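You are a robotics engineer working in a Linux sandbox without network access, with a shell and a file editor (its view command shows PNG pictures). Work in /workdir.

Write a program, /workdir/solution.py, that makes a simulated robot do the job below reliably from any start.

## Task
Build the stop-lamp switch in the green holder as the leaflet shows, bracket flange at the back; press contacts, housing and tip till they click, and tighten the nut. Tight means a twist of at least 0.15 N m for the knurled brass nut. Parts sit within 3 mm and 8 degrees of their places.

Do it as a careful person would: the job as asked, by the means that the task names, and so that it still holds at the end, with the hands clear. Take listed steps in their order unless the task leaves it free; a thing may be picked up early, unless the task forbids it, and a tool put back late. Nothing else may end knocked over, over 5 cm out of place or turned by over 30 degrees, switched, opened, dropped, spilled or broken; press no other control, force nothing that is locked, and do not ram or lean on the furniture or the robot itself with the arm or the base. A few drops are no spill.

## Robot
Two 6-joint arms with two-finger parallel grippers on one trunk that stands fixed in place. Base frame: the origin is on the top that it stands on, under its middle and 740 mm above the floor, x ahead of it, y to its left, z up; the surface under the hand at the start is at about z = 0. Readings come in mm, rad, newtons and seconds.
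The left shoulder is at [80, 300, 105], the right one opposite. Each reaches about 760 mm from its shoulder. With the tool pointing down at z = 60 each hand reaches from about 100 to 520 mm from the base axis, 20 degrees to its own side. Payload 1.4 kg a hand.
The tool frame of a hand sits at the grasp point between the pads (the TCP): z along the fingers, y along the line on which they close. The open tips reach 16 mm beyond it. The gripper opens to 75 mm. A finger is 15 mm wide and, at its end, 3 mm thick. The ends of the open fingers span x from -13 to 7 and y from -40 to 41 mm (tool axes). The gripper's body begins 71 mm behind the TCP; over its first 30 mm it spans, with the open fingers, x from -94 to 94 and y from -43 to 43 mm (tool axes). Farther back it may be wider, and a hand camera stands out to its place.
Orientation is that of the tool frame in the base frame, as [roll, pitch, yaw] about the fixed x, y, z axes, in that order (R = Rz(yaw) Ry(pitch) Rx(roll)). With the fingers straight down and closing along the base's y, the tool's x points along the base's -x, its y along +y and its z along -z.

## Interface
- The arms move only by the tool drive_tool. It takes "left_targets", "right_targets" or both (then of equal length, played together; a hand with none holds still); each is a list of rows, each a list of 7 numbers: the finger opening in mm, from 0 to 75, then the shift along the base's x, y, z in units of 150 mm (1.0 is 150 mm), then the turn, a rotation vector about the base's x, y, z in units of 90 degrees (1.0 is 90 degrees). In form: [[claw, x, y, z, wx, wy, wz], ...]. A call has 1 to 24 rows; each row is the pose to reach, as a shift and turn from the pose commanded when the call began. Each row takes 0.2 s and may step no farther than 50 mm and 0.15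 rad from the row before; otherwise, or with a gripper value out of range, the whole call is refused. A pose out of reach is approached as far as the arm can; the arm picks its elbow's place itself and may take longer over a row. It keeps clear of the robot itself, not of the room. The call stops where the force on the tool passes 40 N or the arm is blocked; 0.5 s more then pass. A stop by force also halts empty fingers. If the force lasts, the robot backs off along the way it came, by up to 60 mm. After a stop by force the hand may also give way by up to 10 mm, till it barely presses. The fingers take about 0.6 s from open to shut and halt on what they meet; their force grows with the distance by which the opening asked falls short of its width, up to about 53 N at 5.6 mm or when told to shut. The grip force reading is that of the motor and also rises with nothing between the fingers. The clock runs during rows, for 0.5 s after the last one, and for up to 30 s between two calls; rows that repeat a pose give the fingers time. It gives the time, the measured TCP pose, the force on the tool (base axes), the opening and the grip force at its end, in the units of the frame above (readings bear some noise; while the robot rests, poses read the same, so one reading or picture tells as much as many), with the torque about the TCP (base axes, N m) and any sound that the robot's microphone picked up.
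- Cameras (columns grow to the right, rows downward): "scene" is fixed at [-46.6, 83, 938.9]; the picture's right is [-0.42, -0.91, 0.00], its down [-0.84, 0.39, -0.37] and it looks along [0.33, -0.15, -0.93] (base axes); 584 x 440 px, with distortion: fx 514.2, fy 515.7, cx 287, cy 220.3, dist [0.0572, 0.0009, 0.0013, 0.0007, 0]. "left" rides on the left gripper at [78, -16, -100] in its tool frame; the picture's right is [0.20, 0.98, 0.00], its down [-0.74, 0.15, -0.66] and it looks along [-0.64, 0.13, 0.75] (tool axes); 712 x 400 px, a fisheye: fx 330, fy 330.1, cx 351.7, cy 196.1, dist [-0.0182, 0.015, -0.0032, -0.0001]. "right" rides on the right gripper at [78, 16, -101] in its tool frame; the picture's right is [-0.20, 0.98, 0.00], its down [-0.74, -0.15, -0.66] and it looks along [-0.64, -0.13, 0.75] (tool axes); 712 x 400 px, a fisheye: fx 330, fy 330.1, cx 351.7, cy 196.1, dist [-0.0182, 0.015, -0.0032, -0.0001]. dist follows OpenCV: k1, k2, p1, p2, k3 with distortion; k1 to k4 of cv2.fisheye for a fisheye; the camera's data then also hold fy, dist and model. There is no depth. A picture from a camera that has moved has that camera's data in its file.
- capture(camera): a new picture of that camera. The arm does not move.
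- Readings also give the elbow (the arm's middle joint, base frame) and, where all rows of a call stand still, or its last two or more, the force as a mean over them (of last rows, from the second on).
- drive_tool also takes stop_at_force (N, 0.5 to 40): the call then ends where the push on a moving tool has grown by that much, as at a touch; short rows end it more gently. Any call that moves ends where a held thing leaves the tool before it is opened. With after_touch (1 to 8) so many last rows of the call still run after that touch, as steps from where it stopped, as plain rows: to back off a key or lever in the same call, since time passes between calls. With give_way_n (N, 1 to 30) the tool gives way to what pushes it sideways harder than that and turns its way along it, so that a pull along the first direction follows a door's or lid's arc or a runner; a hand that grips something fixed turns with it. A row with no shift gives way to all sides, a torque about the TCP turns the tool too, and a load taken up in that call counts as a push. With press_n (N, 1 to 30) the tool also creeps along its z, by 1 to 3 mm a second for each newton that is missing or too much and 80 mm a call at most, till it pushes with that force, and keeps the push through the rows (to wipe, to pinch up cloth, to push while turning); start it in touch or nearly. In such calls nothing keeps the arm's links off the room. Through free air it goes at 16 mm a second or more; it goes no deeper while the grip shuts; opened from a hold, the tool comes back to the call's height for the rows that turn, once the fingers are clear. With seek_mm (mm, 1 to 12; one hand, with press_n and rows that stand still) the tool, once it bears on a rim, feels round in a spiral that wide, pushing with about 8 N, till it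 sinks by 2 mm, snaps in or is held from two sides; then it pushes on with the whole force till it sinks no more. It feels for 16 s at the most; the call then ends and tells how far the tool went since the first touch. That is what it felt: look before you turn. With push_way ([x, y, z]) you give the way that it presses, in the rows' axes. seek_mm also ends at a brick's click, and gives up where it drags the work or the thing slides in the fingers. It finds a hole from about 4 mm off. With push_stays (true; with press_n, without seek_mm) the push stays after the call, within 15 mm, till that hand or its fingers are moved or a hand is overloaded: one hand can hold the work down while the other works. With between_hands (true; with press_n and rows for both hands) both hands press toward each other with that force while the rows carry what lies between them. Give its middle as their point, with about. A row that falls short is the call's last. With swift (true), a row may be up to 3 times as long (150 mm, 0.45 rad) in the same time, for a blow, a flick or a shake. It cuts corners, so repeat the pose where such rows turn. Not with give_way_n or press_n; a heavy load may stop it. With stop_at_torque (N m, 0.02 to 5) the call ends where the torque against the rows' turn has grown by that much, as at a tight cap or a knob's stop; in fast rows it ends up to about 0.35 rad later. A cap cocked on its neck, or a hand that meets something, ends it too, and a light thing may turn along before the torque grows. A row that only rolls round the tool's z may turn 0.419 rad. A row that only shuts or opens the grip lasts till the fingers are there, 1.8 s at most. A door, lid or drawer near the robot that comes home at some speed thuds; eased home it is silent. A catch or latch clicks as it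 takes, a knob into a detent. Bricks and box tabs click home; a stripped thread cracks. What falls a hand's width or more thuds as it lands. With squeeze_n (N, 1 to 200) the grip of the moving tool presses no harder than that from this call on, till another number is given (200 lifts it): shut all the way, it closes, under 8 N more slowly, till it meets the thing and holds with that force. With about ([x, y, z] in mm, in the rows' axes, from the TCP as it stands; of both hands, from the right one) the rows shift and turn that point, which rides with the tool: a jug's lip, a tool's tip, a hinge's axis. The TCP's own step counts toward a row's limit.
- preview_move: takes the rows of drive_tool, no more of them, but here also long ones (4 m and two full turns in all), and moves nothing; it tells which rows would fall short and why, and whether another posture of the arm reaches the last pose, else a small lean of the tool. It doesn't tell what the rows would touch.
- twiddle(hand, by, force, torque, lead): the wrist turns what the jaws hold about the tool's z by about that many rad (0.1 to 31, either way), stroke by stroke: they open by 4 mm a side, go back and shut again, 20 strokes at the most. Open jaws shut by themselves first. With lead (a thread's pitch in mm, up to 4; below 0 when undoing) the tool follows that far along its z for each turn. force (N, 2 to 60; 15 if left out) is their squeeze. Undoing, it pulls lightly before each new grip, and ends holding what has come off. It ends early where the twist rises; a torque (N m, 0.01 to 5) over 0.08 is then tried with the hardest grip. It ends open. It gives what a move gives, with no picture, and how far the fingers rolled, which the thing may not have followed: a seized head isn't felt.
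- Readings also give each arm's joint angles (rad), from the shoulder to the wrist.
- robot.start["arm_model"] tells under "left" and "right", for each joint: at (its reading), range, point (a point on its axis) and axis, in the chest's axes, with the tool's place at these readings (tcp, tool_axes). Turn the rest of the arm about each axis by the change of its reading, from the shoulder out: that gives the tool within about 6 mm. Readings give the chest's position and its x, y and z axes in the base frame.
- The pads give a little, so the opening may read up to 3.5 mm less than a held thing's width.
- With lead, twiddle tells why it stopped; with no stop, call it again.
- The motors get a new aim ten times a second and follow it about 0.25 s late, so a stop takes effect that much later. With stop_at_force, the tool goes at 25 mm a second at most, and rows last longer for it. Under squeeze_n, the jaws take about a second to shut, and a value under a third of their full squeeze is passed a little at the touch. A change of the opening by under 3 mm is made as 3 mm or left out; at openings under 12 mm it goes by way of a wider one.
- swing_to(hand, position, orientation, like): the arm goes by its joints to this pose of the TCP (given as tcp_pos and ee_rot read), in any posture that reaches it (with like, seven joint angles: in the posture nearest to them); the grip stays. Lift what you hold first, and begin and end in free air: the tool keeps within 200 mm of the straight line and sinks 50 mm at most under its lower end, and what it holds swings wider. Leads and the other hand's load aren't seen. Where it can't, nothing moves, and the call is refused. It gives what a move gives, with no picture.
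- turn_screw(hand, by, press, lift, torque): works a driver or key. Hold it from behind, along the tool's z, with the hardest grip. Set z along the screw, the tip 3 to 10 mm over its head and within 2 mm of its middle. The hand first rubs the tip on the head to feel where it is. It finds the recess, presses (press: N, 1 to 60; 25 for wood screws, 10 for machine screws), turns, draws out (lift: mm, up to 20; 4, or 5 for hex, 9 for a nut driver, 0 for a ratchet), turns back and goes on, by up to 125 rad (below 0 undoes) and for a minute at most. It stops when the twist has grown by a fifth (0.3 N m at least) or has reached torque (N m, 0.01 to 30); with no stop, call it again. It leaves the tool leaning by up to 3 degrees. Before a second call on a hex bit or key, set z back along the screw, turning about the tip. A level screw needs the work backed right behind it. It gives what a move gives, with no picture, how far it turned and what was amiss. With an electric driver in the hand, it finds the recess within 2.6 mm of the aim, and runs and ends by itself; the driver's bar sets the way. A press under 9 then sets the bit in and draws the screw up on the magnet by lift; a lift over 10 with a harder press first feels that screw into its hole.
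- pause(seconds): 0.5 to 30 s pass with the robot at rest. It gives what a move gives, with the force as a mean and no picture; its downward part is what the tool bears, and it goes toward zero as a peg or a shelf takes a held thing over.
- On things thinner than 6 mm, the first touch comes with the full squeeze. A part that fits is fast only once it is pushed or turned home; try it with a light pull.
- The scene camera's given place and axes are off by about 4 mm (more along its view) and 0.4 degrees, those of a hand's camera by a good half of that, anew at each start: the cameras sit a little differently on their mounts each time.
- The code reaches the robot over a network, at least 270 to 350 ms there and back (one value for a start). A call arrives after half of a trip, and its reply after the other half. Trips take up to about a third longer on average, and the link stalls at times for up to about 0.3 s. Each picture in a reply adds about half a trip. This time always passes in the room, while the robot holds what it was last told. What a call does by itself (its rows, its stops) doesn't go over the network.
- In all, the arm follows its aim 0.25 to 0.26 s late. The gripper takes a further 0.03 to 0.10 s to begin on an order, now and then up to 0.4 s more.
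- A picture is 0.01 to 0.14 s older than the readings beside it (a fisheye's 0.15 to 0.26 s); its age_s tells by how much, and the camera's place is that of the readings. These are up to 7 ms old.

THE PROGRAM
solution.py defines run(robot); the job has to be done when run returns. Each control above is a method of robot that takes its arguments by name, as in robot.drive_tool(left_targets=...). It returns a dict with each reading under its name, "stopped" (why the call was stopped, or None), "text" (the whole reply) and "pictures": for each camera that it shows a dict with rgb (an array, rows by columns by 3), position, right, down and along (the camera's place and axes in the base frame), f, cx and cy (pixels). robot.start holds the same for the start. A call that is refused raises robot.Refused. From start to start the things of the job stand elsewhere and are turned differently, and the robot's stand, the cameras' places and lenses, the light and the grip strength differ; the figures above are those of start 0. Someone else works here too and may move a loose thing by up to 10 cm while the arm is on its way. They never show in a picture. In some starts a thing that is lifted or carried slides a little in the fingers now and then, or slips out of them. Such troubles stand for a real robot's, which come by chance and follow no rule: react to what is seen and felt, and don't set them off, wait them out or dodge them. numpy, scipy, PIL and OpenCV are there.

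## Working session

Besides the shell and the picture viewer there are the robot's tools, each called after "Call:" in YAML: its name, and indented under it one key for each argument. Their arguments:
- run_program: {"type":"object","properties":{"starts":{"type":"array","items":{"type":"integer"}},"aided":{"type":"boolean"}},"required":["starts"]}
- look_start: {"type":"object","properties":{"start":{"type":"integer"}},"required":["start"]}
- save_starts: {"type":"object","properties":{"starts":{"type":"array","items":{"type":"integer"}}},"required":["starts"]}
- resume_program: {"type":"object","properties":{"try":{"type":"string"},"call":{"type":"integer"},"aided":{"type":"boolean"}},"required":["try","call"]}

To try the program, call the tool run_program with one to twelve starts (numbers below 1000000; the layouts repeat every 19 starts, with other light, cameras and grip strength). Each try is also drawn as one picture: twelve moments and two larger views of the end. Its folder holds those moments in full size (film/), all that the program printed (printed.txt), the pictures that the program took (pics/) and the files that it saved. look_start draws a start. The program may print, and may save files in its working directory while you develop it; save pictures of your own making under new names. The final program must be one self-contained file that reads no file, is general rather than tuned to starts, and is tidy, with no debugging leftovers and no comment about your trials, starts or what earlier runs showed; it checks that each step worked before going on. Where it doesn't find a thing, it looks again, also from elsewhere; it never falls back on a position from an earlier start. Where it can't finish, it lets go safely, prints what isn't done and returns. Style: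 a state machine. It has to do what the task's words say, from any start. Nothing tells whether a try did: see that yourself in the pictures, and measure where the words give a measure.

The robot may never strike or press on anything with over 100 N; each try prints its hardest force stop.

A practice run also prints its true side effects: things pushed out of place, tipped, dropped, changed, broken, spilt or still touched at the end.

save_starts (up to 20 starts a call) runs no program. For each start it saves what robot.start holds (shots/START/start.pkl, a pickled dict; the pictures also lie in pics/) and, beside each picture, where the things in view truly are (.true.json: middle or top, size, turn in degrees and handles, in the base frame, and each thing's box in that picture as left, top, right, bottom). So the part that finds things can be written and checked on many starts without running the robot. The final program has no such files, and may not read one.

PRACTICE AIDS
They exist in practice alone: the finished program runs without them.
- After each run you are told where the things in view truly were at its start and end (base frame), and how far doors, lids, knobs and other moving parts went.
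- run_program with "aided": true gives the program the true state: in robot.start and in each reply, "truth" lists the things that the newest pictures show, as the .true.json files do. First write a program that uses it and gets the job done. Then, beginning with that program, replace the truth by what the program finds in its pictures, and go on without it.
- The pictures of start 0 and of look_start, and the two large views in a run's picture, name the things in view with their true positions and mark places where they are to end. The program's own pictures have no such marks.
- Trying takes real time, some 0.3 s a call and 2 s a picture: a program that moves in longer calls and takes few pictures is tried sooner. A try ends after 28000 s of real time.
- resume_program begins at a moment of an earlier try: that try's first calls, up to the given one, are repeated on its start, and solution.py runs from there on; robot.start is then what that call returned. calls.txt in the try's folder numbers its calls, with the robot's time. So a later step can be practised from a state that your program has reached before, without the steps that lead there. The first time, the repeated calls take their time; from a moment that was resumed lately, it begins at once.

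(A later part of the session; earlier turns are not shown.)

```bash
cd /workdir && cat src/c_models.py; cat src/h_setup.py
```

```text
# ---------------------------------------------------------------------------- the hands

MIRROR = np.diag([1.0, -1, 1, 1])
TIP = 16.0


def finger_shape():
    """The finger on the tool's +y side, shut."""
    def inner(x, z):
        return np.array([x, -0.3 + 0.047 * (TIP - z), z])

    front = [inner(6, z) for z in (TIP, -10.4, -46)]
    outer = [p + Y * thick for p, thick in zip(front, (3.25, 6.5, 19.4))]
    back = [inner(-4.4, TIP), inner(-22.9, -2), inner(-55.6, -40)]
    waist, root = inner(-30.1, -10.4), [inner(6, -56), inner(-75, -56)]
    shape = Shape(1.5).path(outer).path(back).line(front[0], front[2])
    shape.line(outer[0], front[0]).line(front[0], back[0])
    shape.solid(front[:2] + outer[:2] + back[:2] + [waist, back[0] + 3 * Y, back[1] + 4 * Y, waist + 5 * Y])
    return shape.solid([front[1], outer[1], waist, waist + 5 * Y] + root + [p + 22 * Y for p in root])


def palm_shape(side):
    """The gripper's body with the wrist, and the camera on its arm."""
    y = 16 * side
    shape = Shape(12).box(96, 108, -71, -56, at=(-32, 0)).box(110, 100, -101, -71, at=(-39, 0))
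    shape.cone(76, 76, -150, -101, at=(-44, 0)).box(34, 36, -122, -86, at=(80, y))
    return shape.solid([(x, y + dy, z + dz) for x, z in ((-10, -135), (70, -122))
                        for dy in (-12, 12) for dz in (-14, 6)])


FINGER = finger_shape()
FINGER_SKIN = np.vstack([FINGER.skin(2)[FINGER.skin(2)[:, 2] > -4], FINGER.skin(6)])
FINGER_OUTLINE = Shape(0.3).path([(6, 0, 0), (6, 0, TIP), (-4.4, 0, TIP), (-22.9, 0, -2)]).points
CARRIAGE = Shape(20).box(100, 140, -101, -52, at=(-40, 0))
BALL_RADII = np.array([50, 42, 42, 42, 50, 70, 66, 50, 45, 45, 45, 48, 46, 48, 42])


def finger_places(opening):
    return [pose(Y * opening / 2), MIRROR @ pose(Y * opening / 2)]


# ---------------------------------------------------------------------------- fixtures

def holder_shape():
    shape = Shape(1.6).box(63.4, 89.3, 0.5, 8, "grey").box(40, 47.9, 8, 23, "green")
    shape.rim(16.75, 28.7, 23).rim(8.25, 36.2, 8, (-25.8, 0))
    for x, y in itertools.product((-22, 22), (-36, 36)):
        shape.cone(7.5, 7.5, 8, 10.9, "grey", (x, y), rims=(1,))
    return shape


def rack_shape():
    return Shape(2).box(43.7, 118.4, 0.3, 5, "grey").box(28, 110.8, 5, 21.4, "grey")


def stand_shape():
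    shape = Shape(1.8).box(43.9, 120, 0.3, 4.9, "grey").box(21.9, 18, 4.9, 28, "grey", (1.1, 31.6))
    shape.cone(10.6, 10.6, 28, 33.4, "grey", (0, 31.6)).cone(16.5, 16.5, 4.9, 17, "dark", (0, -32.3))
    return shape.cone(9.4, 9.4, 17, 21.8, "dark", (0, -32.3), rims=(1,))


HOLDER, RACK, STAND = holder_shape(), rack_shape(), stand_shape()
MAST = Shape(10).cone(106, 106, 0, 58).cone(96, 96, 58, 140).cone(56, 56, 140, 700)
FOOT = Shape(10).box(76, 204, 0, 12).cone(100, 100, 12, 110)


# ---------------------------------------------------------------------------- parts

def base_shape():
    shape = Shape(1.2).box(14, 25.9, 0, 12, "white", rims=(0,)).box(28.1, 34, 12, 14, "white")
    shape.box(24.2, 30.1, 14, 18.2, "white", rims=(1,)).cone(5.3, 5.3, 18.2, 26, "white", rims=(0,))
    shape.cone(5.3, 3, 26, 28, "white", rims=())
    return shape.rim(9.4, 4.5, 18.2, (0, 9)).rim(9.4, 4.5, 18.2, (0, -9))


def contact_shape():
    side = [(4.9, 28), (4.9, 16.2), (3.05, 16.2), (3.05, 0)]
    shape = Shape(0.8).sheet(side + [(-x, z) for x, z in side[::-1]] + side[:1], 1)
    shape.sheet([(1.5 * np.cos(a), 23.7 + 1.5 * np.sin(a)) for a in np.linspace(0, 2 * np.pi, 11)], 1)
    for half, low, high in ((4.9, 16.2, 28), (3.05, 0, 16.2)):
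        shape.solid(list(itertools.product((-half, half), (-0.5, 0.5), (low, high))), "yellow")
    return shape


def spring_shape():
    return Shape(0.8).cone(8.2, 8.2, 0.2, 13.7, "dark")


def slider_shape():
    return Shape(1).box(15, 15, 0, 15.9, "yellow").ring(7.1, 15.9).rim(15, 15, 5.5).rim(15, 15, 8.9)


def plunger_shape():
    shape = Shape(1).cone(4.4, 4.4, 0, 6.5, "dark", rims=(0,)).cone(10.8, 10.8, 6.5, 8.2, "dark")
    return shape.cone(5.5, 5.5, 8.2, 39.5, "dark", rims=()).cone(5.5, 3.6, 39.5, 41, "dark", rims=(1,))


def housing_shape():
    shape = Shape(1.3).box(28.2, 34.1, 0, 34.9, "blue").cone(11.6, 11.6, 34.9, 49.5, "grey", rims=(0,))
    shape.cone(11.6, 9.75, 49.5, 51, "grey", rims=(1,)).ring(5.9, 51)
    for y in (-14.9, 14.9):
        shape.box(16.2, 2, 34.9, 36.6, "blue", (0, y), rims=(1,))
    return shape


def bracket_shape():
    """The origin lies under the hole; the flange hangs down on the +x side."""
    profile = [(-14, 0), (-14, 2), (18, 2), (18, -20.1), (16, -20.1), (16, 0), (-14, 0)]
    shape = Shape(1.2).ring(12, 2)
    for y in (-13, 13):
        shape.path([(x, y, z) for x, z in profile])
    for x, z in profile[:5]:
        shape.line((x, -13, z), (x, 13, z))
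    shape.solid(list(itertools.product((-14, 18), (-13, 13), (0, 2))), "yellow")
    return shape.solid(list(itertools.product((16, 18), (-13, 13), (-20.1, 2))), "yellow")


def washer_shape():
    return Shape(1.2).cone(23.8, 23.8, 0, 2, "grey").ring(12.5, 2)


def nut_shape():
    return Shape(1.2).cone(23.9, 23.9, 0, 8.8, "yellow").ring(11.7, 8.8)


def tip_shape():
    return Shape(1).cone(13.2, 13.2, 0, 10.5, "red", rims=(0,)).cone(13.2, 11.2, 10.5, 11.6, "red", rims=(1,))


class Grip:
    """A pose of the tool in a part's frame, and the part's width between the fingers."""

    def __init__(self, place, width, cost=0.0):
        self.pose, self.width, self.cost = place, width, cost

    def near(self, other):
        return (norm(carry(self.pose, TIP * Z) - carry(other.pose, TIP * Z)) < 3
                and angle_between(self.pose[:3, 2], other.pose[:3, 2]) < 7 * DEG)


def pinch(axis, point, pitch, depth):
    """The pose of a tool that closes along an axis, with its tips some depth beyond a point."""
    along = turn(axis * pitch) @ (-Y if axis is Z else -Z)
    axes = np.c_[np.cross(axis, along), axis, along]
    return pose(point + (depth - TIP) * along - 0.8 * axes[:, 0], axes)


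def skim(axis, point, pitch, up, thickness):
    """A pinch on a flat thing, with the fingers' lowest corner down on the surface that it lies on."""
    tool = pinch(axis, point, pitch, 0)
    outline = carry(tool, FINGER_OUTLINE)
    heights = outline @ up - (outline @ up).min()
    middle = outline[heights < thickness].mean(axis=0)
    return shifted(tool, point - middle + up * (heights[heights < thickness].mean() + 0.1 - thickness / 2))


class Kind:
    """A kind of thing: its shape, colour and symmetry, how it can lie and how it can be held.

    A pinch is a closing axis, the width along it and the points, best first, to close on.
    A thin thing has a direction and its thickness in that direction.
    """

    def __init__(self, shape, tint, fold, centre, pinches=(), flips=False, thin=None):
        self.shape, self.tint, self.fold, self.flips = shape, tint, fold, flips
        self.centre = np.array(centre, float)
        self.corners = np.vstack(shape.corners)
        self.size = 2 * np.linalg.norm(self.corners - self.centre, axis=1).max()
        self.rests = [rest for rest in self.find_rests() if self.steadiness(rest) > (1 if shape.sheets else 0.09)]
        pitches = np.arange(-24, 24) * 7.5 * DEG
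        self.grips = [Grip(pinch(axis, point, pitch, depth), width, 0.4 * rank + cost + 2 * (axis is Z))
                      for axis, width, points in pinches for rank, point in enumerate(points)
                      for depth, cost in ((4.5, 0), (2.5, 0.4), (0.9, 1.5)) for pitch in pitches]
        if thin is not None:
            across, thickness = thin
            self.grips += [Grip(skim(axis, point, pitch, up, thickness), width, 1.4 + 0.4 * rank)
                           for axis, width, points in pinches for rank, point in enumerate(points)
                           for up in (across, -across) for pitch in pitches
                           if pinch(axis, point, pitch, 0)[:3, 2] @ up < (-0.85 if thickness < 3 else -0.6)]

    def variants(self, place):
        """The poses that are the same as this one to the eye."""
        if self.fold == 0 and abs(place[2, 2]) < 0.9:
            level = place[:3, :3].T @ np.cross(Z, place[:3, 2])
            return [place @ spun(Z, heading(level)) @ twin for twin in self.twins(2)]
        return [place @ twin for twin in self.twins(24)]

    def twins(self, steps=1):
        """The turns that leave the thing looking the same; a round one has as many as asked."""
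        count = self.fold or steps
        turns = [spun(Z, 2 * np.pi * index / count) for index in range(count)]
        over = pose(self.centre) @ spun(X, np.pi) @ pose(-self.centre)
        return turns + [over @ t for t in turns] * self.flips

    def find_rests(self):
        """Poses on the plane z = 0 that the thing keeps, the most upright first."""
        hull = ConvexHull(self.corners).equations
        depths = -(hull[:, :3] @ self.centre + hull[:, 3])
        downs = []
        for plane, depth in sorted(zip(hull, depths), key=lambda pair: pair[0][2]):
            foot = self.centre + depth * plane[:3]
            stable = (hull[:, :3] @ foot + hull[:, 3]).max() < 0.01
            alike = [twin[:3, :3] @ plane[:3] for twin in self.twins(64)]
            if stable and all(angle_between(a, b) > 9 * DEG for a in alike for b, _ in downs):
                downs.append((plane[:3], depth))
        rests = []
        for down, depth in downs:
            rotation = turn_onto(down, -Z) if down[2] < 0.999 else turn(X * np.pi)
            rests.append(pose(depth * Z - rotation @ self.centre, rotation))
        return rests

    def steadiness(self, rest):
        """The tilt that a resting thing takes without falling over; a round one may roll."""
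        corners = carry(rest, self.corners)
        feet = corners[corners[:, 2] < 0.25][:, :2]
        if self.fold == 0 and abs(rest[2, 2]) < 0.5:
            return np.ptp(feet, axis=0).max() / self.size
        margin = cv2.pointPolygonTest(cv2.convexHull(np.float32(feet)), (0.0, 0.0), True)
        return margin / carry(rest, self.centre)[2]

    def play(self, place, tilt):
        """How far a resting thing may be tilted and turned from a pose; a sheet stands only in a slot."""
        if self.shape.sheets and place[2, 2] > 0.9:
            return [min(tilt, 0.01)] * 2 + [0.01]
        return [tilt, tilt, 0.15 if self.fold else 0.002 + 0.13 * norm(place[:2, 2])]

    def yaws(self, rest):
        """The turns about the vertical that make a rest look different."""
        period = 2 * np.pi
        if abs(rest[2, 2]) > 0.99:
            period = period / self.fold if self.fold else 0.1
        elif self.flips:
            period = np.pi
        return np.arange(0, period - 0.01, 10 * DEG)


def on_axis(*heights):
    return [height * Z for height in heights]


BRACKET_POINTS = [(20.3, 0, -2.5), (17, 0, -2), (19, 0, 1), (15, 0, 1), (9, 0, 1)]
KINDS = {
    "base": Kind(base_shape(), "white", 2, (0, 0, 13), [(X, 28.1, on_axis(17.5, 13)), (Y, 34, on_axis(17.5, 13))]),
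    "contact": Kind(contact_shape(), "yellow", 2, (0, 0, 16.2), [(X, 9.8, on_axis(24.5)), (Z, 28, on_axis(14))], thin=(Y, 1)),
    "spring": Kind(spring_shape(), "dark", 0, (0, 0, 6.95), [(X, 8.2, on_axis(10, 7)), (Z, 13.5, on_axis(7))], flips=True),
    "slider": Kind(slider_shape(), "yellow", 4, (0, 0, 8), [(X, 15, on_axis(11, 8)), (Z, 15.9, on_axis(8))]),
    "plunger": Kind(plunger_shape(), "dark", 0, (0, 0, 20), [(X, 5.5, on_axis(31, 25))], thin=(Y, 5.5)),
    "housing": Kind(housing_shape(), "blue", 2, (0, 0, 22), [(X, 28.2, on_axis(25)), (Y, 34.1, on_axis(25))]),
    "bracket": Kind(bracket_shape(), "yellow", 1, (8.3, 0, -3.4), [(Y, 26, BRACKET_POINTS), (-Y, 26, BRACKET_POINTS)]),
    "washer": Kind(washer_shape(), "grey", 0, (0, 0, 1), [(X, 23.8, on_axis(1))], flips=True, thin=(Z, 2)),
    "nut": Kind(nut_shape(), "yellow", 0, (0, 0, 4.4), [(X, 23.9, on_axis(6, 4.4)), (Z, 8.8, on_axis(4.4))], flips=True),
    "tip": Kind(tip_shape(), "red", 0, (0, 0, 6), [(X, 13.2, on_axis(7.5, 6)), (Z, 11.6, on_axis(5.8))]),
    "rack": Kind(RACK, "grey", 2, (0, 0, 10)),
    "stand": Kind(STAND, "grey", 1, (0, 0, 5))}


# ---------------------------------------------------------------------------- looking about

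class Trouble(Exception):
    """A step could not be done."""


CALIBRATION_LOOKS = [(255, 0, 0, 0, 0), (230, 50, 0, 0, 0.3), (200, 95, 0, 0, 0), (205, 20, 20, 5, -0.4),
                     (205, -45, 0, 0, -0.3), (200, -95, 0, 0, 0), (205, -20, -18, 5, 0.4), (200, 0, 0, 22, 0)]


def fit_mounts(bench):
    """Draws both hands back and finds their cameras' seats from the open and the narrow fingers."""
    for arm in (bench.right, bench.left):
        views = [(View(bench.robot.start["pictures"][arm.side]), arm.opening)]
        arm.grip = 14.0
        arm.travel([bench.parking(arm)])
        views.append((arm.look(), arm.opening))
        score = arm.fit_mount(views)
        note(arm.side, "mount", round(score, 2), arm.mount[:3, 3].round(2))  # dev


def calibrate(bench, arm):
    """Looks at the holder from many postures to learn the arm's errors; gives the pictures."""
    views = []
    for distance, spin, tilt, lean, aside in CALIBRATION_LOOKS:
        goal = bench.outlook(arm, carry(bench.holder, 15 * Z), distance, spin * DEG * arm.sign,
                             tilt * DEG, lean * DEG, (aside, -0.22, 1))
        if goal is not None and bench.go(arm, goal):
            view = bench.look(arm)
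            if (len(arm.sightings) > 3 and register(bench, view)) or register(bench, view, rough=True):
                views.append(view)
    return views


def look_at(bench, arm, target, distance=225, spins=(0, 50, -50, 100)):
    """A picture of a place on the table, or None if the hand can't get a view of it."""
    for spin in spins:
        goal = bench.outlook(arm, target, distance, spin * DEG * arm.sign, sight=(0, -0.17, 1))
        if goal is not None and bench.go(arm, goal):
            view = bench.look(arm)
            register(bench, view)
            return view
    return None


def sweep(bench, arm, shift=0):
    """Yields pictures of the arm's half of the table."""
    for index, y in enumerate((-270, -140, -10) if arm is bench.right else (120, 250)):
        for x in (130, 260, 390)[::1 if index % 2 == 0 else -1]:
            target = np.array([x + shift, bench.holder[1, 3] + y - shift, 0])
            target[0] = max(target[0], arm.base[0] + np.sqrt(max(0, 160 ** 2 - (target[1] - arm.base[1]) ** 2)))
            spins = (60, 100, 0, -60) if x < 200 else (0, 50, -50, 100)
            view = look_at(bench, arm, target, spins=spins[::-1] if shift else spins)
            if view is not None:
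                yield view


def look_round(bench, point, distance):
    """Yields pictures of a place from two sides, taken by the hand that is better placed for it."""
    arms = sorted((bench.right, bench.left), key=lambda arm: norm(point - arm.base) - 90 * arm.sign)
    for spins in ((45, 80, 15, 120), (-45, -80, -15, -120)):
        for arm in arms:
            view = look_at(bench, arm, point, distance, spins)
            if view is not None:
                yield view
                break


def inspect(bench, kind, name, place):
    """Looks closely at what may be a part, however it lies; its score and its pose."""
    point = carry(place, kind.centre)
    views = list(look_round(bench, point, 185))
    found = [sighting(bench, views, kind, name, point, lambda finder: finder.best(kind.rests, leaning=True))]
    found += [at_home(bench, views, kind, name, home) for home in homes(bench, kind)
              if norm(carry(home, kind.centre) - point) < 15]
    score, place = max(found, key=lambda f: f[0])
    note("inspect", name, round(score, 2), place is not None and show_pose(bench, place))  # dev
    if place is not None: snap(Dev.job, views, [(kind.shape, place)])  # dev
    return score, place


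def search(bench, kind, name, point):
    """Looks for a part round a point, then all over the table; its pose, or None.

    The longer the search lasts, the less clear a sighting has to be.
    """
    right, left = bench.right, bench.left
    right.grip = left.grip = 14.0
    beside = [] if point is None else [point * [1, 1, 0] + way for way in (0 * X, 70 * X, -70 * X, 70 * Y, -70 * Y)]
    rounds = [look_round(bench, spot, 250) for spot in beside]
    sweeps = [sweep(bench, arm, shift) for shift in (0, 50) for arm in (right, left)]
    inspected, best = [(spot, 1.0) for spot in bench.ruled_out], (0.0, None)
    for count, view in enumerate(itertools.chain(*rounds[:3], *sweeps[:2], *rounds[3:], *sweeps[2:])):
        for score, place in locate(bench, [view], kind, name, kind.rests)[:3]:
            centre = carry(place, kind.centre)
            if score > 0.42 and all(norm(centre - other) > 10 or score > old + 0.1 for other, old in inspected):
                inspected.append((centre, score))
                score, place = inspect(bench, kind, name, place)
                expected = point is not None and norm(centre - point) < 10
                best = max(best, (score + 0.08 * expected, place), key=lambda found: found[0])
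                if best[0] > 0.6:
                    break
        if best[0] > max(0.45, 0.6 - 0.007 * count):
            return best[1]
    return None
```

```bash
cd /workdir && cat src/f_find.py src/b_vision.py
```

```text
# ---------------------------------------------------------------------------- finding things

def lying_flat(shift, yaw):
    """Firmness of a pose that may slide and turn on the table."""
    return stiffness([shift, shift, 0.05], [0.001, 0.001, yaw])


def blobs(view, tint, height, smallest, largest):
    """Places of the patches of a colour whose area, in mm^2 at that height, is in a range."""
    mask = np.uint8(view.tint(tint) > 0.5)
    _, _, stats, centres = cv2.connectedComponentsWithStats(mask)
    found = []
    for area, pixel in zip(stats[1:, 4], centres[1:]):
        if area >= 3 and view.ray(pixel)[2] < -0.35:
            point = view.at_height(pixel, height)
            if smallest <= area * (norm(point - view.eye) / view.focal[0]) ** 2 <= largest:
                found.append(point)
    return found


def holder_candidates(view):
    """Poses of the holder that the scene picture allows, the likeliest first."""
    fits = []
    for point in blobs(view, "green", 20, 400, 4500):
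        if not 120 < point[0] < 520 or abs(point[1]) > 450:
            continue
        place = pose(point * [1, 1, 0])
        pixel = view.project(place[:3, 3])
        search = Search(view, pixel, 12, span_in(view, HOLDER, place))
        tries = [(*search.peak(search.edge_scores(HOLDER, place @ spun(Z, yaw))), yaw)
                 for yaw in np.arange(-45, 46, 5) * DEG]
        score, shift, yaw = max(tries, key=lambda t: t[0])
        start = pose(view.at_height(pixel + shift, 0), turn(Z * yaw))
        fit = fit_thing([view], HOLDER, start, lying_flat(5, 0.1), reaches=NARROW)
        fits.append((score + fit.agreement, fit.pose))
    return sorted(fits, key=lambda f: -f[0])


def register(bench, view, names=("holder", "rack", "stand"), rough=False):
    """Fits a hand camera's pose to the fixtures in its picture; False if they don't show."""
    others = [thing for name, thing in bench.things.items() if name not in names] + bench.loads()
    fixtures = [bench.things[name] for name in names if name in bench.things]
    counts = [len(view.seen_edges(*thing, others)[0]) * (norm(thing[1][:3, 3] - view.eye) < 330)
              for thing in fixtures]
    if sum(counts) < 70 and not rough:
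        return False
    clearest = fixtures[int(np.argmax(counts))]
    fixtures = [thing for thing, count in zip(fixtures, counts) if count or rough]
    prior, fits = view.pose, []
    for depth, radius in ((0, 56), (-7, 56), (7, 56)) if rough else ((0, 0), (0, 16), (-3, 16), (3, 16)):
        view.pose = shifted(prior, depth * unit(clearest[1][:3, 3] - prior[:3, 3]))
        if radius:
            aim_camera(view, *clearest, radius, np.arange(-8, 9, 2) * DEG if rough else (0,))
        firmness = stiffness(12, 0.06) if rough else stiffness(2, 0.01)
        fits.append(fit_camera(view, fixtures, firmness, others, prior=None if rough else prior))
        if fits[-1].agreement > 0.78:
            break
    fit = max(fits, key=lambda f: f.agreement)
    view.registered = fit.agreement > 0.55 and fit.count > 70
    view.pose = fit.pose if view.registered else prior
    if fit.agreement < 0.72 or norm(gap(fit.pose, prior)[:3]) > 2.2: note("register", view.arm.side, len(fits), round(fit.agreement, 2), fit.count, show(gap(fit.pose, prior)))  # dev
    if view.registered:
        view.arm.learn(view, fit.information)
    return view.registered


def colour_of(bench, view, kind, name):
    """Where a picture has the kind's colour, where it is open, and where known things have it too."""
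    known = [thing for key, thing in bench.things.items() if key != name]
    opened = np.float32(1 - (cv2.dilate(view.mask(view.hands()), np.ones((7, 7), np.uint8)) | view.blind))
    alike = view.mask(known, tint=kind.tint) | view.mask([t for t in known if t[0].tints[0] is None])
    if kind.tint == "white":
        alike |= view.mask(known, tint="grey")
    alike = np.float32(cv2.dilate(alike, np.ones((3, 3), np.uint8)))
    return view.tint(kind.tint) * opened * (1 - alike), opened, alike


def seeds(bench, view, kind, name):
    """Places, at the height of the kind's middle, where a picture shows a patch that may be it."""
    colour = colour_of(bench, view, kind, name)[0]
    mask = cv2.morphologyEx(np.uint8(colour > 0.45), cv2.MORPH_CLOSE, np.ones((3, 3), np.uint8))
    _, _, stats, centres = cv2.connectedComponentsWithStats(mask)
    height, found = carry(kind.rests[0], kind.centre)[2], []
    for area, pixel in zip(stats[1:, 4], centres[1:]):
        if area < 6 or view.ray(pixel)[2] > -0.5:
            continue
        point = view.at_height(pixel, height)
        share = area / (view.scale_at(point) * kind.size) ** 2
        near = -30 < point[0] < bench.holder[0, 3] + 230 and -420 < point[1] - bench.holder[1, 3] < 350
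        if 0.035 < share < 1.6 and near and not bench.floor.beyond[bench.floor.cell(point)]:
            found.append(point)
    return found


def view_merit(view, kind, point):
    """How well a picture shows a thing at a place: large, from above and uncovered."""
    ring = point + kind.size / 2 * np.array([[0, 0, 0], [1, 0, 0], [-1, 0, 0], [0, 1, 0], [0, -1, 0]])
    free = view.shows(view.project(ring), 6) & ~view.hidden(ring, (), 2)
    steep = -unit(point - view.eye)[2]
    return view.scale_at(point) * free[0] * free.mean() ** 3 * min(1, 1.4 * steep) ** 2


class Finder:
    """Tries poses of one thing on the part of a picture around a point."""

    def __init__(self, bench, view, kind, name, point, radius):
        self.bench, self.view, self.kind, self.name = bench, view, kind, name
        self.pixel, scale = view.project(point), view.scale_at(point)
        self.search = Search(view, self.pixel, radius * scale + 2, 0.75 * kind.size * scale + 12)
        colour, opened, self.alike = colour_of(bench, view, kind, name)
        self.colour, self.opened = self.search.cut(colour), self.search.cut(opened * (1 - self.alike))
        self.others = bench.near(point, 90, skip=(name,))

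    def fill(self, place):
        return self.search.fill_scores(self.kind.shape, place, self.kind.tint, self.colour, self.opened)

    def slide(self, place):
        """The best score of a pose slid over its level, and that pose."""
        score, shift = self.search.peak(self.search.edge_scores(self.kind.shape, place) + 0.6 * self.fill(place))
        middle = carry(place, self.kind.centre)
        return score, shifted(place, self.view.at_height(self.view.project(middle) + shift, middle[2]) - middle)

    def judge(self, place, leaning=False):
        """Fits a pose to the edges; its score from 0 to 1 and the fitted pose."""
        firmness = stiffness([3, 3, 0.7 if leaning else 0.03], self.kind.play(place, 0.035 if leaning else 0.001),
                             pivot=place[:3, :3] @ self.kind.centre)
        fit = fit_thing([self.view], self.kind.shape, place, firmness, self.others, (4, 3, 2.2, 1.6, 1.6))
        return self.score(fit), fit.pose

    def score(self, fit):
        middle = carry(fit.pose, self.kind.centre)
        shift = np.round(self.view.project(middle) - self.pixel).astype(int).clip(-self.search.radius, self.search.radius)
        centred = shifted(fit.pose, self.view.at_depth(self.view.project(middle) - shift, middle) - middle)
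        fill = self.fill(centred)[shift[1] + self.search.radius, shift[0] + self.search.radius]
        outline = self.view.mask([(self.kind.shape, fit.pose)])
        share = 0.45 * (1 - (outline * self.alike).sum() / (outline.sum() + 1))
        return float((0.55 * fit.agreement * min(1, fit.count / 25) + share * fill) / (0.6 + 0.89 * share))

    def refind(self, place):
        return self.judge(self.slide(place)[1])

    def best(self, rests, levels=None, leaning=False):
        """The best of all turns of some rests, on the table or on a fixture, or leaning on something."""
        tries = []
        for rest in rests:
            height = carry(rest, self.kind.centre)[2]
            for level in self.levels(height) if levels is None else levels:
                foot = self.view.at_height(self.pixel, level + height) - height * Z
                tries += [self.slide(pose(foot, turn(Z * yaw)) @ rest) for yaw in self.kind.yaws(rest)]
        tries.sort(key=lambda t: -t[0])
        judged = sorted((self.judge(place) for _, place in tries[:4]), key=lambda t: -t[0])
        score, place = judged[0]
        if leaning and score > 0.2 and self.bench.distance(carry(place, self.kind.corners), (self.name,)) < 5:
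            for value, leaned in (self.judge(self.lean(start), True) for _, start in judged):
                if value > max(score, judged[0][0] + 0.08):
                    score, place = value, leaned
        return score, place

    def lean(self, place):
        """The best pose with any tilt, moved along the line of sight till it touches something."""
        kind, view = self.kind, self.view
        firmness = stiffness([2.5, 2.5, 0.7], [0.2, 0.2, 0.15], pivot=place[:3, :3] @ kind.centre)
        place = hunt([view], kind, place, firmness, self.others).pose
        ray = unit(carry(place, kind.centre) - view.eye)
        for _ in range(4):
            skin = carry(place, kind.shape.skin(3))
            place = shifted(place, ray * min(skin[:, 2].min(), self.bench.distance(skin, (self.name,)) + 0.3))
        return place

    def levels(self, height):
        levels = {0.0}
        for level in (0, 8, 20):
            top = self.bench.support(self.view.at_height(self.pixel, level + height))
            if abs(top - level) < 7:
                levels.add(round(top, 1))
        return levels


def homes(bench, kind):
    """Poses on the fixtures that are made for a kind of part."""
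    rack, stand = (bench.things.get(name, (None, None))[1] for name in ("rack", "stand"))
    places = {"contact": [(rack, (0, y, 6)) for y in (-42, -4, 4, 42)],
              "plunger": [(rack, (0, y, 14.9)) for y in (-37.3, 37.3)],
              "washer": [(stand, (0, -32.3, 17))] + [(stand, (0, y, 4.9)) for y in (-12, -4, 4, 11)]}
    return [shifted(fixture, fixture[:3, :3] @ point) for key, entries in places.items() if KINDS[key] is kind
            for fixture, point in entries if fixture is not None]


def clusters(bench, views, kind, name):
    """One point for each place where the pictures show the kind's colour."""
    points = [(view_merit(view, kind, point), point) for view in views for point in seeds(bench, view, kind, name)]
    kept = []
    for merit, point in sorted(points, key=lambda p: -p[0]):
        if merit > 0.3 and all(norm(point - other) > 4 + 0.25 * kind.size for other in kept):
            kept.append(point)
    return kept


def sighting(bench, views, kind, name, point, attempt):
    """The pose that attempt(finder) gives near a point, scored in the two pictures that show it best."""
    ranked = sorted(views, key=lambda view: -view_merit(view, kind, point))[:2]
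    ranked = [view for view in ranked if view_merit(view, kind, point) > 0.3]
    if not ranked:
        return 0.0, None
    score, place = attempt(Finder(bench, ranked[0], kind, name, point, 3 + 0.25 * kind.size))
    if len(ranked) > 1 and score > 0.25:
        second = Finder(bench, ranked[1], kind, name, carry(place, kind.centre), 2.5).refind(place)[0]
        areas = [share * view.mask([(kind.shape, place)]).sum() + 1 for share, view in zip((0.6, 0.4), ranked)]
        score = np.average([score, second], weights=areas)
    return score, place


def at_home(bench, views, kind, name, home):
    point = carry(home, kind.centre)
    broadside = [view for view in views if not kind.shape.sheets or abs(unit(point - view.eye) @ home[:3, 1]) > 0.2]
    return sighting(bench, broadside or views, kind, name, point, lambda finder: finder.refind(home))


def candidates(bench, views, kind, name, rests, levels=None):
    return [sighting(bench, views, kind, name, point, lambda finder: finder.best(rests, levels))
            for point in clusters(bench, views, kind, name)]


def locate_fixture(bench, views, name):
    """The pose of the rack or the stand that best fits all pictures of it, or None."""
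    kind, fits = KINDS[name], []
    for score, place in sorted(candidates(bench, views, kind, name, [pose()], [0.0]), key=lambda f: -f[0])[:4]:
        if score > 0.5:
            place = pose(place[:3, 3] * [1, 1, 0], turn(Z * heading(place[:3, 0])))
            near = [view for view in views if view.registered and view_merit(view, kind, place[:3, 3]) > 0.4]
            if near:
                clearest = max(near, key=lambda view: view_merit(view, kind, place[:3, 3]))
                place = Finder(bench, clearest, kind, name, carry(place, kind.centre), 9).slide(place)[1]
                fits.append(fit_thing(near, kind.shape, place, lying_flat(4, 0.05), bench.near(place[:3, 3], 150)))
    note("fixture", name, [(round(f.agreement, 2), f.count, show_pose(bench, f.pose)) for f in fits])  # dev
    fit = max(fits, key=lambda f: f.agreement, default=None)
    return fit.pose if fit is not None and fit.agreement > 0.45 else None


def locate(bench, views, kind, name, rests):
    """The (score, pose) pairs that the pictures offer for a part, the best first."""
    twins = [place[:3, 3] for key, (shape, place) in bench.things.items() if key != name and shape is kind.shape]

    def ranked(found):
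        return sorted((f for f in found if f[0] > 0 and all(norm(f[1][:3, 3] - twin) > 8 for twin in twins)),
                      key=lambda f: -f[0])

    found = ranked(at_home(bench, views, kind, name, home) for home in homes(bench, kind))
    if not found or found[0][0] < 0.62:
        found = ranked(found + candidates(bench, views, kind, name, rests))
    note("locate", name, len(found), [(round(s, 2), show_pose(bench, p)) for s, p in found[:3]])  # dev
    return found


# ---------------------------------------------------------------------------- pictures

def band(values, low, high, soft):
    return (np.minimum(values - low, high - values) / soft + 0.5).clip(0, 1)


def tint_maps(rgb):
    """For each colour of the bench, how surely each pixel has it."""
    logs = np.log(rgb + 4)
    red, blue = logs[..., 0] - logs[..., 1], logs[..., 2] - logs[..., 1]
    table = band(red, -0.9, -0.36, 0.08) * band(blue, 0.06, 0.34, 0.06) * band(logs[..., 1], 3.5, 9, 0.3)
    level = np.median(logs[..., 1][table > 0.5]) if (table > 0.5).any() else 4.9
    bright = logs.max(axis=2) - level
    plain = band(red, -0.33, 0.25, 0.1) * band(blue, -0.28, 0.28, 0.1)
    maps = {"table": table,
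            "green": band(red, -2, -0.2, 0.1) * band(blue, -2, -0.08, 0.1),
            "blue": band(blue, 0.42, 9, 0.1) * band(bright, -1.5, 9, 0.3),
            "yellow": band(red, -0.14, 0.55, 0.1) * band(blue, -9, -0.2, 0.1) * band(bright, -1.7, 9, 0.3),
            "red": band(red, 0.55, 9, 0.15),
            "white": plain * band(bright, -0.45, 9, 0.3),
            "grey": plain * band(bright, -1.1, 9, 0.3),
            "dark": np.maximum(band(red, -0.7, 0.3, 0.1) * band(blue, -0.25, 0.4, 0.1), bright < -1.6)
< truncated lines 279-356 >
...zeros(len(points), bool)
        for shape, place in self.hands() + list(others):
            back = inverse(place)
            result |= shape.hides(carry(back, points), carry(back, self.eye), grow)
        return result

    def mask(self, things, corner=(0, 0), size=None, tint=None):
        """The pixels that things cover, or only their solids of one colour."""
        image = np.zeros(self.blind.shape if size is None else (size, size), np.uint8)
        for shape, place in things:
            for corners, own in zip(shape.corners, shape.tints):
                world = carry(place, corners)
                world = world[(world - self.eye) @ self.pose[:3, 2] > 0.15 * np.linalg.norm(world - self.eye, axis=1)]
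                if len(world) > 2 and tint in (None, own):
                    hull = cv2.convexHull(np.int32((self.project(world) - corner) * 8))
                    cv2.fillConvexPoly(image, hull, 1, shift=3)
        return image

    def hands(self):
        return [(shape, self.pose @ place) for shape, place in self.hand] + self.other_hands

    def scale_at(self, point):
        """Pixels per mm."""
        return self.focal[0] / norm(point - self.eye)

    def seen_edges(self, shape, place, others=()):
        """Edge points and tangents of a shape, in its own frame, that this picture shows."""
        eye = carry(inverse(place), self.eye)
        points, tangents = shape.edges(eye)
        keep = ~shape.hides(points, eye) & self.shows(self.project(carry(place, points)))
        points, tangents = points[keep], tangents[keep]
        keep = ~self.hidden(carry(place, points), others)
        return points[keep], tangents[keep]

    def outline(self, place, points, tangents):
        """Pixels of edge points, the edges' normals there and how little they are shortened."""
        world = carry(place, points)
        pixels = self.project(world)
        along = (self.project(world + 0.1 * tangents @ place[:3, :3].T) - pixels) * 10
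        full = self.focal[0] / np.linalg.norm(world - self.eye, axis=1)
        length = np.linalg.norm(along, axis=1) / full
        along = unit(along)
        return pixels, np.c_[-along[:, 1], along[:, 0]], length.clip(0, 1)

    def find_edges(self, pixels, normals, reach):
        """For each pixel, the offset along its normal to the likeliest edge, and its contrast."""
        steps = np.arange(-np.ceil(reach) - 1.5, np.ceil(reach) + 1.6, 0.5)
        line = pixels[:, None] + steps[:, None] * normals[:, None]
        side = np.c_[normals[:, 1], -normals[:, 0]][:, None]
        profile = sum(sample(smoothed(self), line + offset * side) for offset in (-1, 0, 1)) / 3
        slope = np.linalg.norm(profile[:, 2:] - profile[:, :-2], axis=2)
        before, here, after = slope[:, :-2], slope[:, 1:-1], slope[:, 2:]
        places = steps[2:-2]
        merit = np.sqrt(here) * ((here >= before) & (here > after))
        merit = merit * np.exp(-0.5 * np.square(places / (0.75 * reach)))
        rows, best = np.arange(len(pixels)), merit.argmax(axis=1)
        a, b, c = before[rows, best], here[rows, best], after[rows, best]
        offsets = places[best] + (0.25 * (c - a) / np.maximum(2 * b - a - c, 1e-6)).clip(-.3, .3)
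        return offsets, b * (merit[rows, best] > 0)


def sample(image, pixels):
    pixels = np.asarray(pixels, np.float32)
    return cv2.remap(image, pixels[..., 0], pixels[..., 1], cv2.INTER_CUBIC,
                     borderMode=cv2.BORDER_REPLICATE)


def lonely(pixels, normals):
    """Weights that fall for edge points with another, parallel edge right beside them."""
    weights = np.ones(len(pixels))
    a, b = cKDTree(pixels).query_pairs(3.2, output_type="ndarray").T
    across = np.abs(((pixels[a] - pixels[b]) * normals[a]).sum(axis=1))
    close = (np.abs((normals[a] * normals[b]).sum(axis=1)) > 0.9) & (across > 0.5) & (across < 2.4)
    weights[a[close]] = weights[b[close]] = 0.2
    return weights


def edge_terms(view, place, points, tangents, reach):
    """Misfit (px) of each edge point, its weight, and its slope against a move of the point."""
    pixels, normals, length = view.outline(place, points, tangents)
    offsets, contrast = view.find_edges(pixels, normals, reach)
    world = carry(place, points)
    slopes = np.stack([((view.project(world + 0.05 * axis) - pixels) * normals).sum(axis=1) * 20
                       for axis in (X, Y, Z)], axis=1)
    clear = ((contrast - 3) / 9).clip(0, 1)
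    weights = clear * length * lonely(pixels, normals) / (1 + np.square(offsets / (0.3 * reach))) ** 2
    return world, offsets, weights, slopes, clear


class Fit:
    """The outcome of a fit: the pose, what the edges alone tell of it and how well they agree."""

    def __init__(self, place, information, agreement, count):
        self.pose, self.information = place, information
        self.agreement, self.count = agreement, count


EDGE_NOISE = 0.9
WIDE, NARROW = (7, 5, 4, 3, 2.2, 1.6, 1.6), (3, 2.2, 1.6, 1.6)


def solve_pose(start, prior, firmness, gather, reaches):
    """Gauss-Newton steps on the edge terms that gather(pose, reach, afresh) yields."""
    place, information, agreement, count = start, np.zeros((6, 6)), 0.0, 0
    for index, reach in enumerate(reaches):
        terms = gather(place, reach, index % 2 == 0)
        if not terms:
            break
        world, offsets, weights, slopes, clear = (np.concatenate(t) for t in zip(*terms))
        rows = np.c_[slopes, np.cross(world - place[:3, 3], slopes)]
        scale = 1 / (EDGE_NOISE * max(1, reach / 2)) ** 2
        information = scale * (rows.T * weights) @ rows
        pull = scale * (rows.T * weights) @ offsets - firmness @ gap(place, prior)
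        place = nudged(place, np.linalg.solve(information + firmness, pull))
        agreement, count = float(np.mean(clear * (np.abs(offsets) < 0.8))), len(offsets)
    return Fit(place, information, agreement, count)


def fit_thing(views, shape, start, firmness, others=(), reaches=WIDE, prior=None):
    """The pose of a shape in pictures whose cameras' poses are known."""
    seen = []

    def gather(place, reach, afresh):
        if afresh:
            seen[:] = [(view, view.seen_edges(shape, place, others)) for view in views]
        return [edge_terms(view, place, *edges, reach) for view, edges in seen if len(edges[0]) > 3]

    return solve_pose(start, start if prior is None else prior, firmness, gather, reaches)


def fit_camera(view, things, firmness, others=(), reaches=WIDE, prior=None):
    """Moves a view's camera to where the things of known pose fit its picture."""
    seen = []

    def gather(place, reach, afresh):
        view.pose = place
        if afresh:
            seen[:] = [(at, view.seen_edges(shape, at, [t for t in things if t[1] is not at]
                                            + list(others))) for shape, at in things]
        terms = [edge_terms(view, at, *edges, reach) for at, edges in seen if len(edges[0]) > 3]
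        return [(world, offsets, weights, -slopes, clear)
                for world, offsets, weights, slopes, clear in terms]

    fit = solve_pose(view.pose, view.pose if prior is None else prior, firmness, gather, reaches)
    view.pose = fit.pose
    return fit


class Search:
    """Slides a shape's edges and colours over the part of a picture around one pixel."""

    BINS = 12

    def __init__(self, view, pixel, radius, span):
        self.view, self.radius = view, int(radius)
        self.half = self.radius + int(span)
        self.corner = np.round(pixel).astype(int) - self.half
        patch = self.cut(smoothed(view), cv2.BORDER_REPLICATE)
        gx = cv2.Sobel(patch, cv2.CV_32F, 1, 0) / 8
        gy = cv2.Sobel(patch, cv2.CV_32F, 0, 1) / 8
        xx, xy, yy = (gx * gx).sum(axis=2), (gx * gy).sum(axis=2), (gy * gy).sum(axis=2)
        self.maps = []
        for angle in np.arange(self.BINS) * np.pi / self.BINS:
            c, s = np.cos(angle), np.sin(angle)
            across = np.sqrt(np.abs(c * c * xx + 2 * c * s * xy + s * s * yy))
            along = np.sqrt(np.abs(s * s * xx - 2 * c * s * xy + c * c * yy))
            strength = np.maximum(across - 1.5 * along - 1, 0).astype(np.float32)
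            self.maps.append(cv2.GaussianBlur(strength / (strength + 6), (0, 0), 0.9))

    def cut(self, image, border=cv2.BORDER_CONSTANT):
        move = np.float32([[1, 0, -self.corner[0]], [0, 1, -self.corner[1]]])
        return cv2.warpAffine(image, move, (2 * self.half + 1,) * 2, flags=cv2.INTER_NEAREST,
                              borderMode=border)

    def total(self, maps, pixels, weights):
        """The weighted mean of the maps under the pixels, for every shift of them."""
        size = 2 * self.radius + 1
        result = np.zeros((size, size), np.float32)
        cells = np.round(pixels - self.corner).astype(int) - self.radius
        for image, (u, v), weight in zip(maps, cells, weights):
            if 0 <= min(u, v) and max(u, v) + size <= len(image):
                result += np.float32(weight) * image[v:v + size, u:u + size]
        return result / max(np.sum(weights), 1e-6)

    def edge_scores(self, shape, place, most=160):
        eye = carry(inverse(place), self.view.eye)
        points, tangents = shape.edges(eye)
        seen = np.flatnonzero(~shape.hides(points, eye))
        seen = seen[::1 + len(seen) // most]
        pixels, normals, length = self.view.outline(place, points[seen], tangents[seen])
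        bins = np.round(np.arctan2(normals[:, 1], normals[:, 0]) / np.pi * self.BINS).astype(int)
        return self.total([self.maps[b % self.BINS] for b in bins], pixels, length)

    def fill_scores(self, shape, place, tint, colour, open_view):
        """How well a colour fills a shape's outline and ends there, where the view is open."""
        size = 2 * (self.half - self.radius) + 1
        inside = self.view.mask([(shape, place)], self.corner + self.radius, size, tint)
        whole = self.view.mask([(shape, place)], self.corner + self.radius, size)
        width = 2 * int(2 + 0.12 * np.sqrt(whole.sum())) + 1
        around = cv2.dilate(whole, np.ones((width, width), np.uint8)) - whole
        hit, area, spill = (cv2.matchTemplate(image, np.float32(kernel), cv2.TM_CCORR) for image, kernel
                            in ((colour, inside), (open_view, inside), (colour, around)))
        return hit / (0.8 * area + 0.2 * inside.sum() + 1.5 * spill + 1)

    def peak(self, scores):
        row, column = np.unravel_index(scores.argmax(), scores.shape)
        return float(scores[row, column]), np.array([column, row]) - self.radius


class Probe:
    """Scores many small changes of a thing's pose against one picture at once."""

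    def __init__(self, view, kind, place, others, reach):
        self.view, self.origin = view, place[:3, 3]
        search = Search(view, view.project(self.origin), reach * view.scale_at(self.origin),
                        span_in(view, kind.shape, place))
        points, tangents = view.seen_edges(kind.shape, place, others)
        points, tangents = points[::1 + len(points) // 110], tangents[::1 + len(points) // 110]
        _, normals, length = view.outline(place, points, tangents)
        layers = np.round(np.arctan2(normals[:, 1], normals[:, 0]) / np.pi * Search.BINS).astype(int) % Search.BINS
        inner = np.vstack([0.8 * skin + 0.2 * skin.mean(axis=0) for skin in kind.shape.coloured(kind.tint)])
        inner = inner[view.shows(view.project(carry(place, inner))) & ~view.hidden(carry(place, inner), others, 2)]
        inner = inner[::1 + len(inner) // 50]
        self.levers = np.vstack([points, inner]) @ place[:3, :3].T
        self.layers = np.r_[layers, np.full(len(inner), Search.BINS)]
        self.weights = np.r_[length / (length.sum() + 8), np.full(len(inner), 0.4 / (len(inner) + 8))]
        self.corner, self.count = search.corner, len(points)
        self.sharp = np.array(search.maps + [search.cut(view.tint(kind.tint))])
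        self.soft = np.array([cv2.GaussianBlur(image, (0, 0), 1.5) for image in self.sharp])

    def scores(self, steps, soft=False):
        moved = self.levers @ Rotation.from_rotvec(-steps[:, 3:]).as_matrix() + steps[:, None, :3] + self.origin
        cells = (self.view.project(moved) - self.corner).round().astype(int).clip(0, self.sharp.shape[1] - 1)
        return (self.soft if soft else self.sharp)[self.layers, cells[..., 1], cells[..., 0]] @ self.weights


def hunt(views, kind, prior, firmness, others=()):
    """The fit of a thing that may be well off its prior pose: many poses are drawn, the best refined."""
    spread, random = np.linalg.cholesky(np.linalg.inv(firmness)), np.random.default_rng(1)
    probes = [Probe(view, kind, prior, others, 3 * np.abs(spread[:3]).max() + 3) for view in views]
    draws = np.vstack([np.zeros(6), 1.2 * random.normal(size=(2400, 6))])
    for width in (0.5, 0.25, 0.12, 0):
        scores = sum(probe.scores(draws @ spread.T, width > 0.2) for probe in probes)
        best = draws[np.argsort(0.004 * np.square(draws).sum(axis=1) - scores)[:24]]
        draws = np.vstack([best, np.repeat(best, 40, axis=0) + width * random.normal(size=(960, 6))])
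    fits = [fit_thing(views, kind.shape, start, firmness, others, NARROW, prior)
            for start in (prior, nudged(prior, spread @ best[0]))]
    fit = max(fits, key=lambda f: f.agreement - 0.004 * gap(f.pose, prior) @ firmness @ gap(f.pose, prior))
    fit.colour = colour_share(views, kind, fit.pose, others)
    return fit


def colour_share(views, kind, place, others):
    """How much of what the pictures show of a thing at a pose has the thing's colour."""
    inner = carry(place, np.vstack([0.8 * skin + 0.2 * skin.mean(axis=0) for skin in kind.shape.coloured(kind.tint)]))
    values = []
    for view in views:
        pixels = view.project(inner)
        pixels = pixels[view.shows(pixels) & ~view.hidden(inner, others)].round().astype(int)
        values += list(view.tints[kind.tint][pixels[:, 1], pixels[:, 0]] / 255)
    return float(np.mean(values)) if values else 0.0


def span_in(view, shape, place):
    """How far, in pixels, a shape reaches from its origin's pixel."""
    pixels = view.project(carry(place, np.vstack(shape.corners)))
    return min(np.abs(pixels - view.project(place[:3, 3])).max() * 1.25 + 6, 260)


def aim_camera(view, shape, place, radius, rolls):
    """Turns a view's camera till a shape of known pose lies on its picture."""
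    start, target = view.pose, place[:3, 3]
    pixel = view.project(target)
    search = Search(view, pixel, radius, span_in(view, shape, place))
    best = (-1, start)
    for roll in rolls:
        view.pose = nudged(start, np.r_[0, 0, 0, unit(target - view.eye) * roll])
        score, shift = search.peak(search.edge_scores(shape, place))
        swing = turn_onto(view.ray(pixel + shift), target - view.eye)
        best = max(best, (score, pose(view.eye, swing @ view.pose[:3, :3])), key=lambda b: b[0])
    view.pose = best[1]
```

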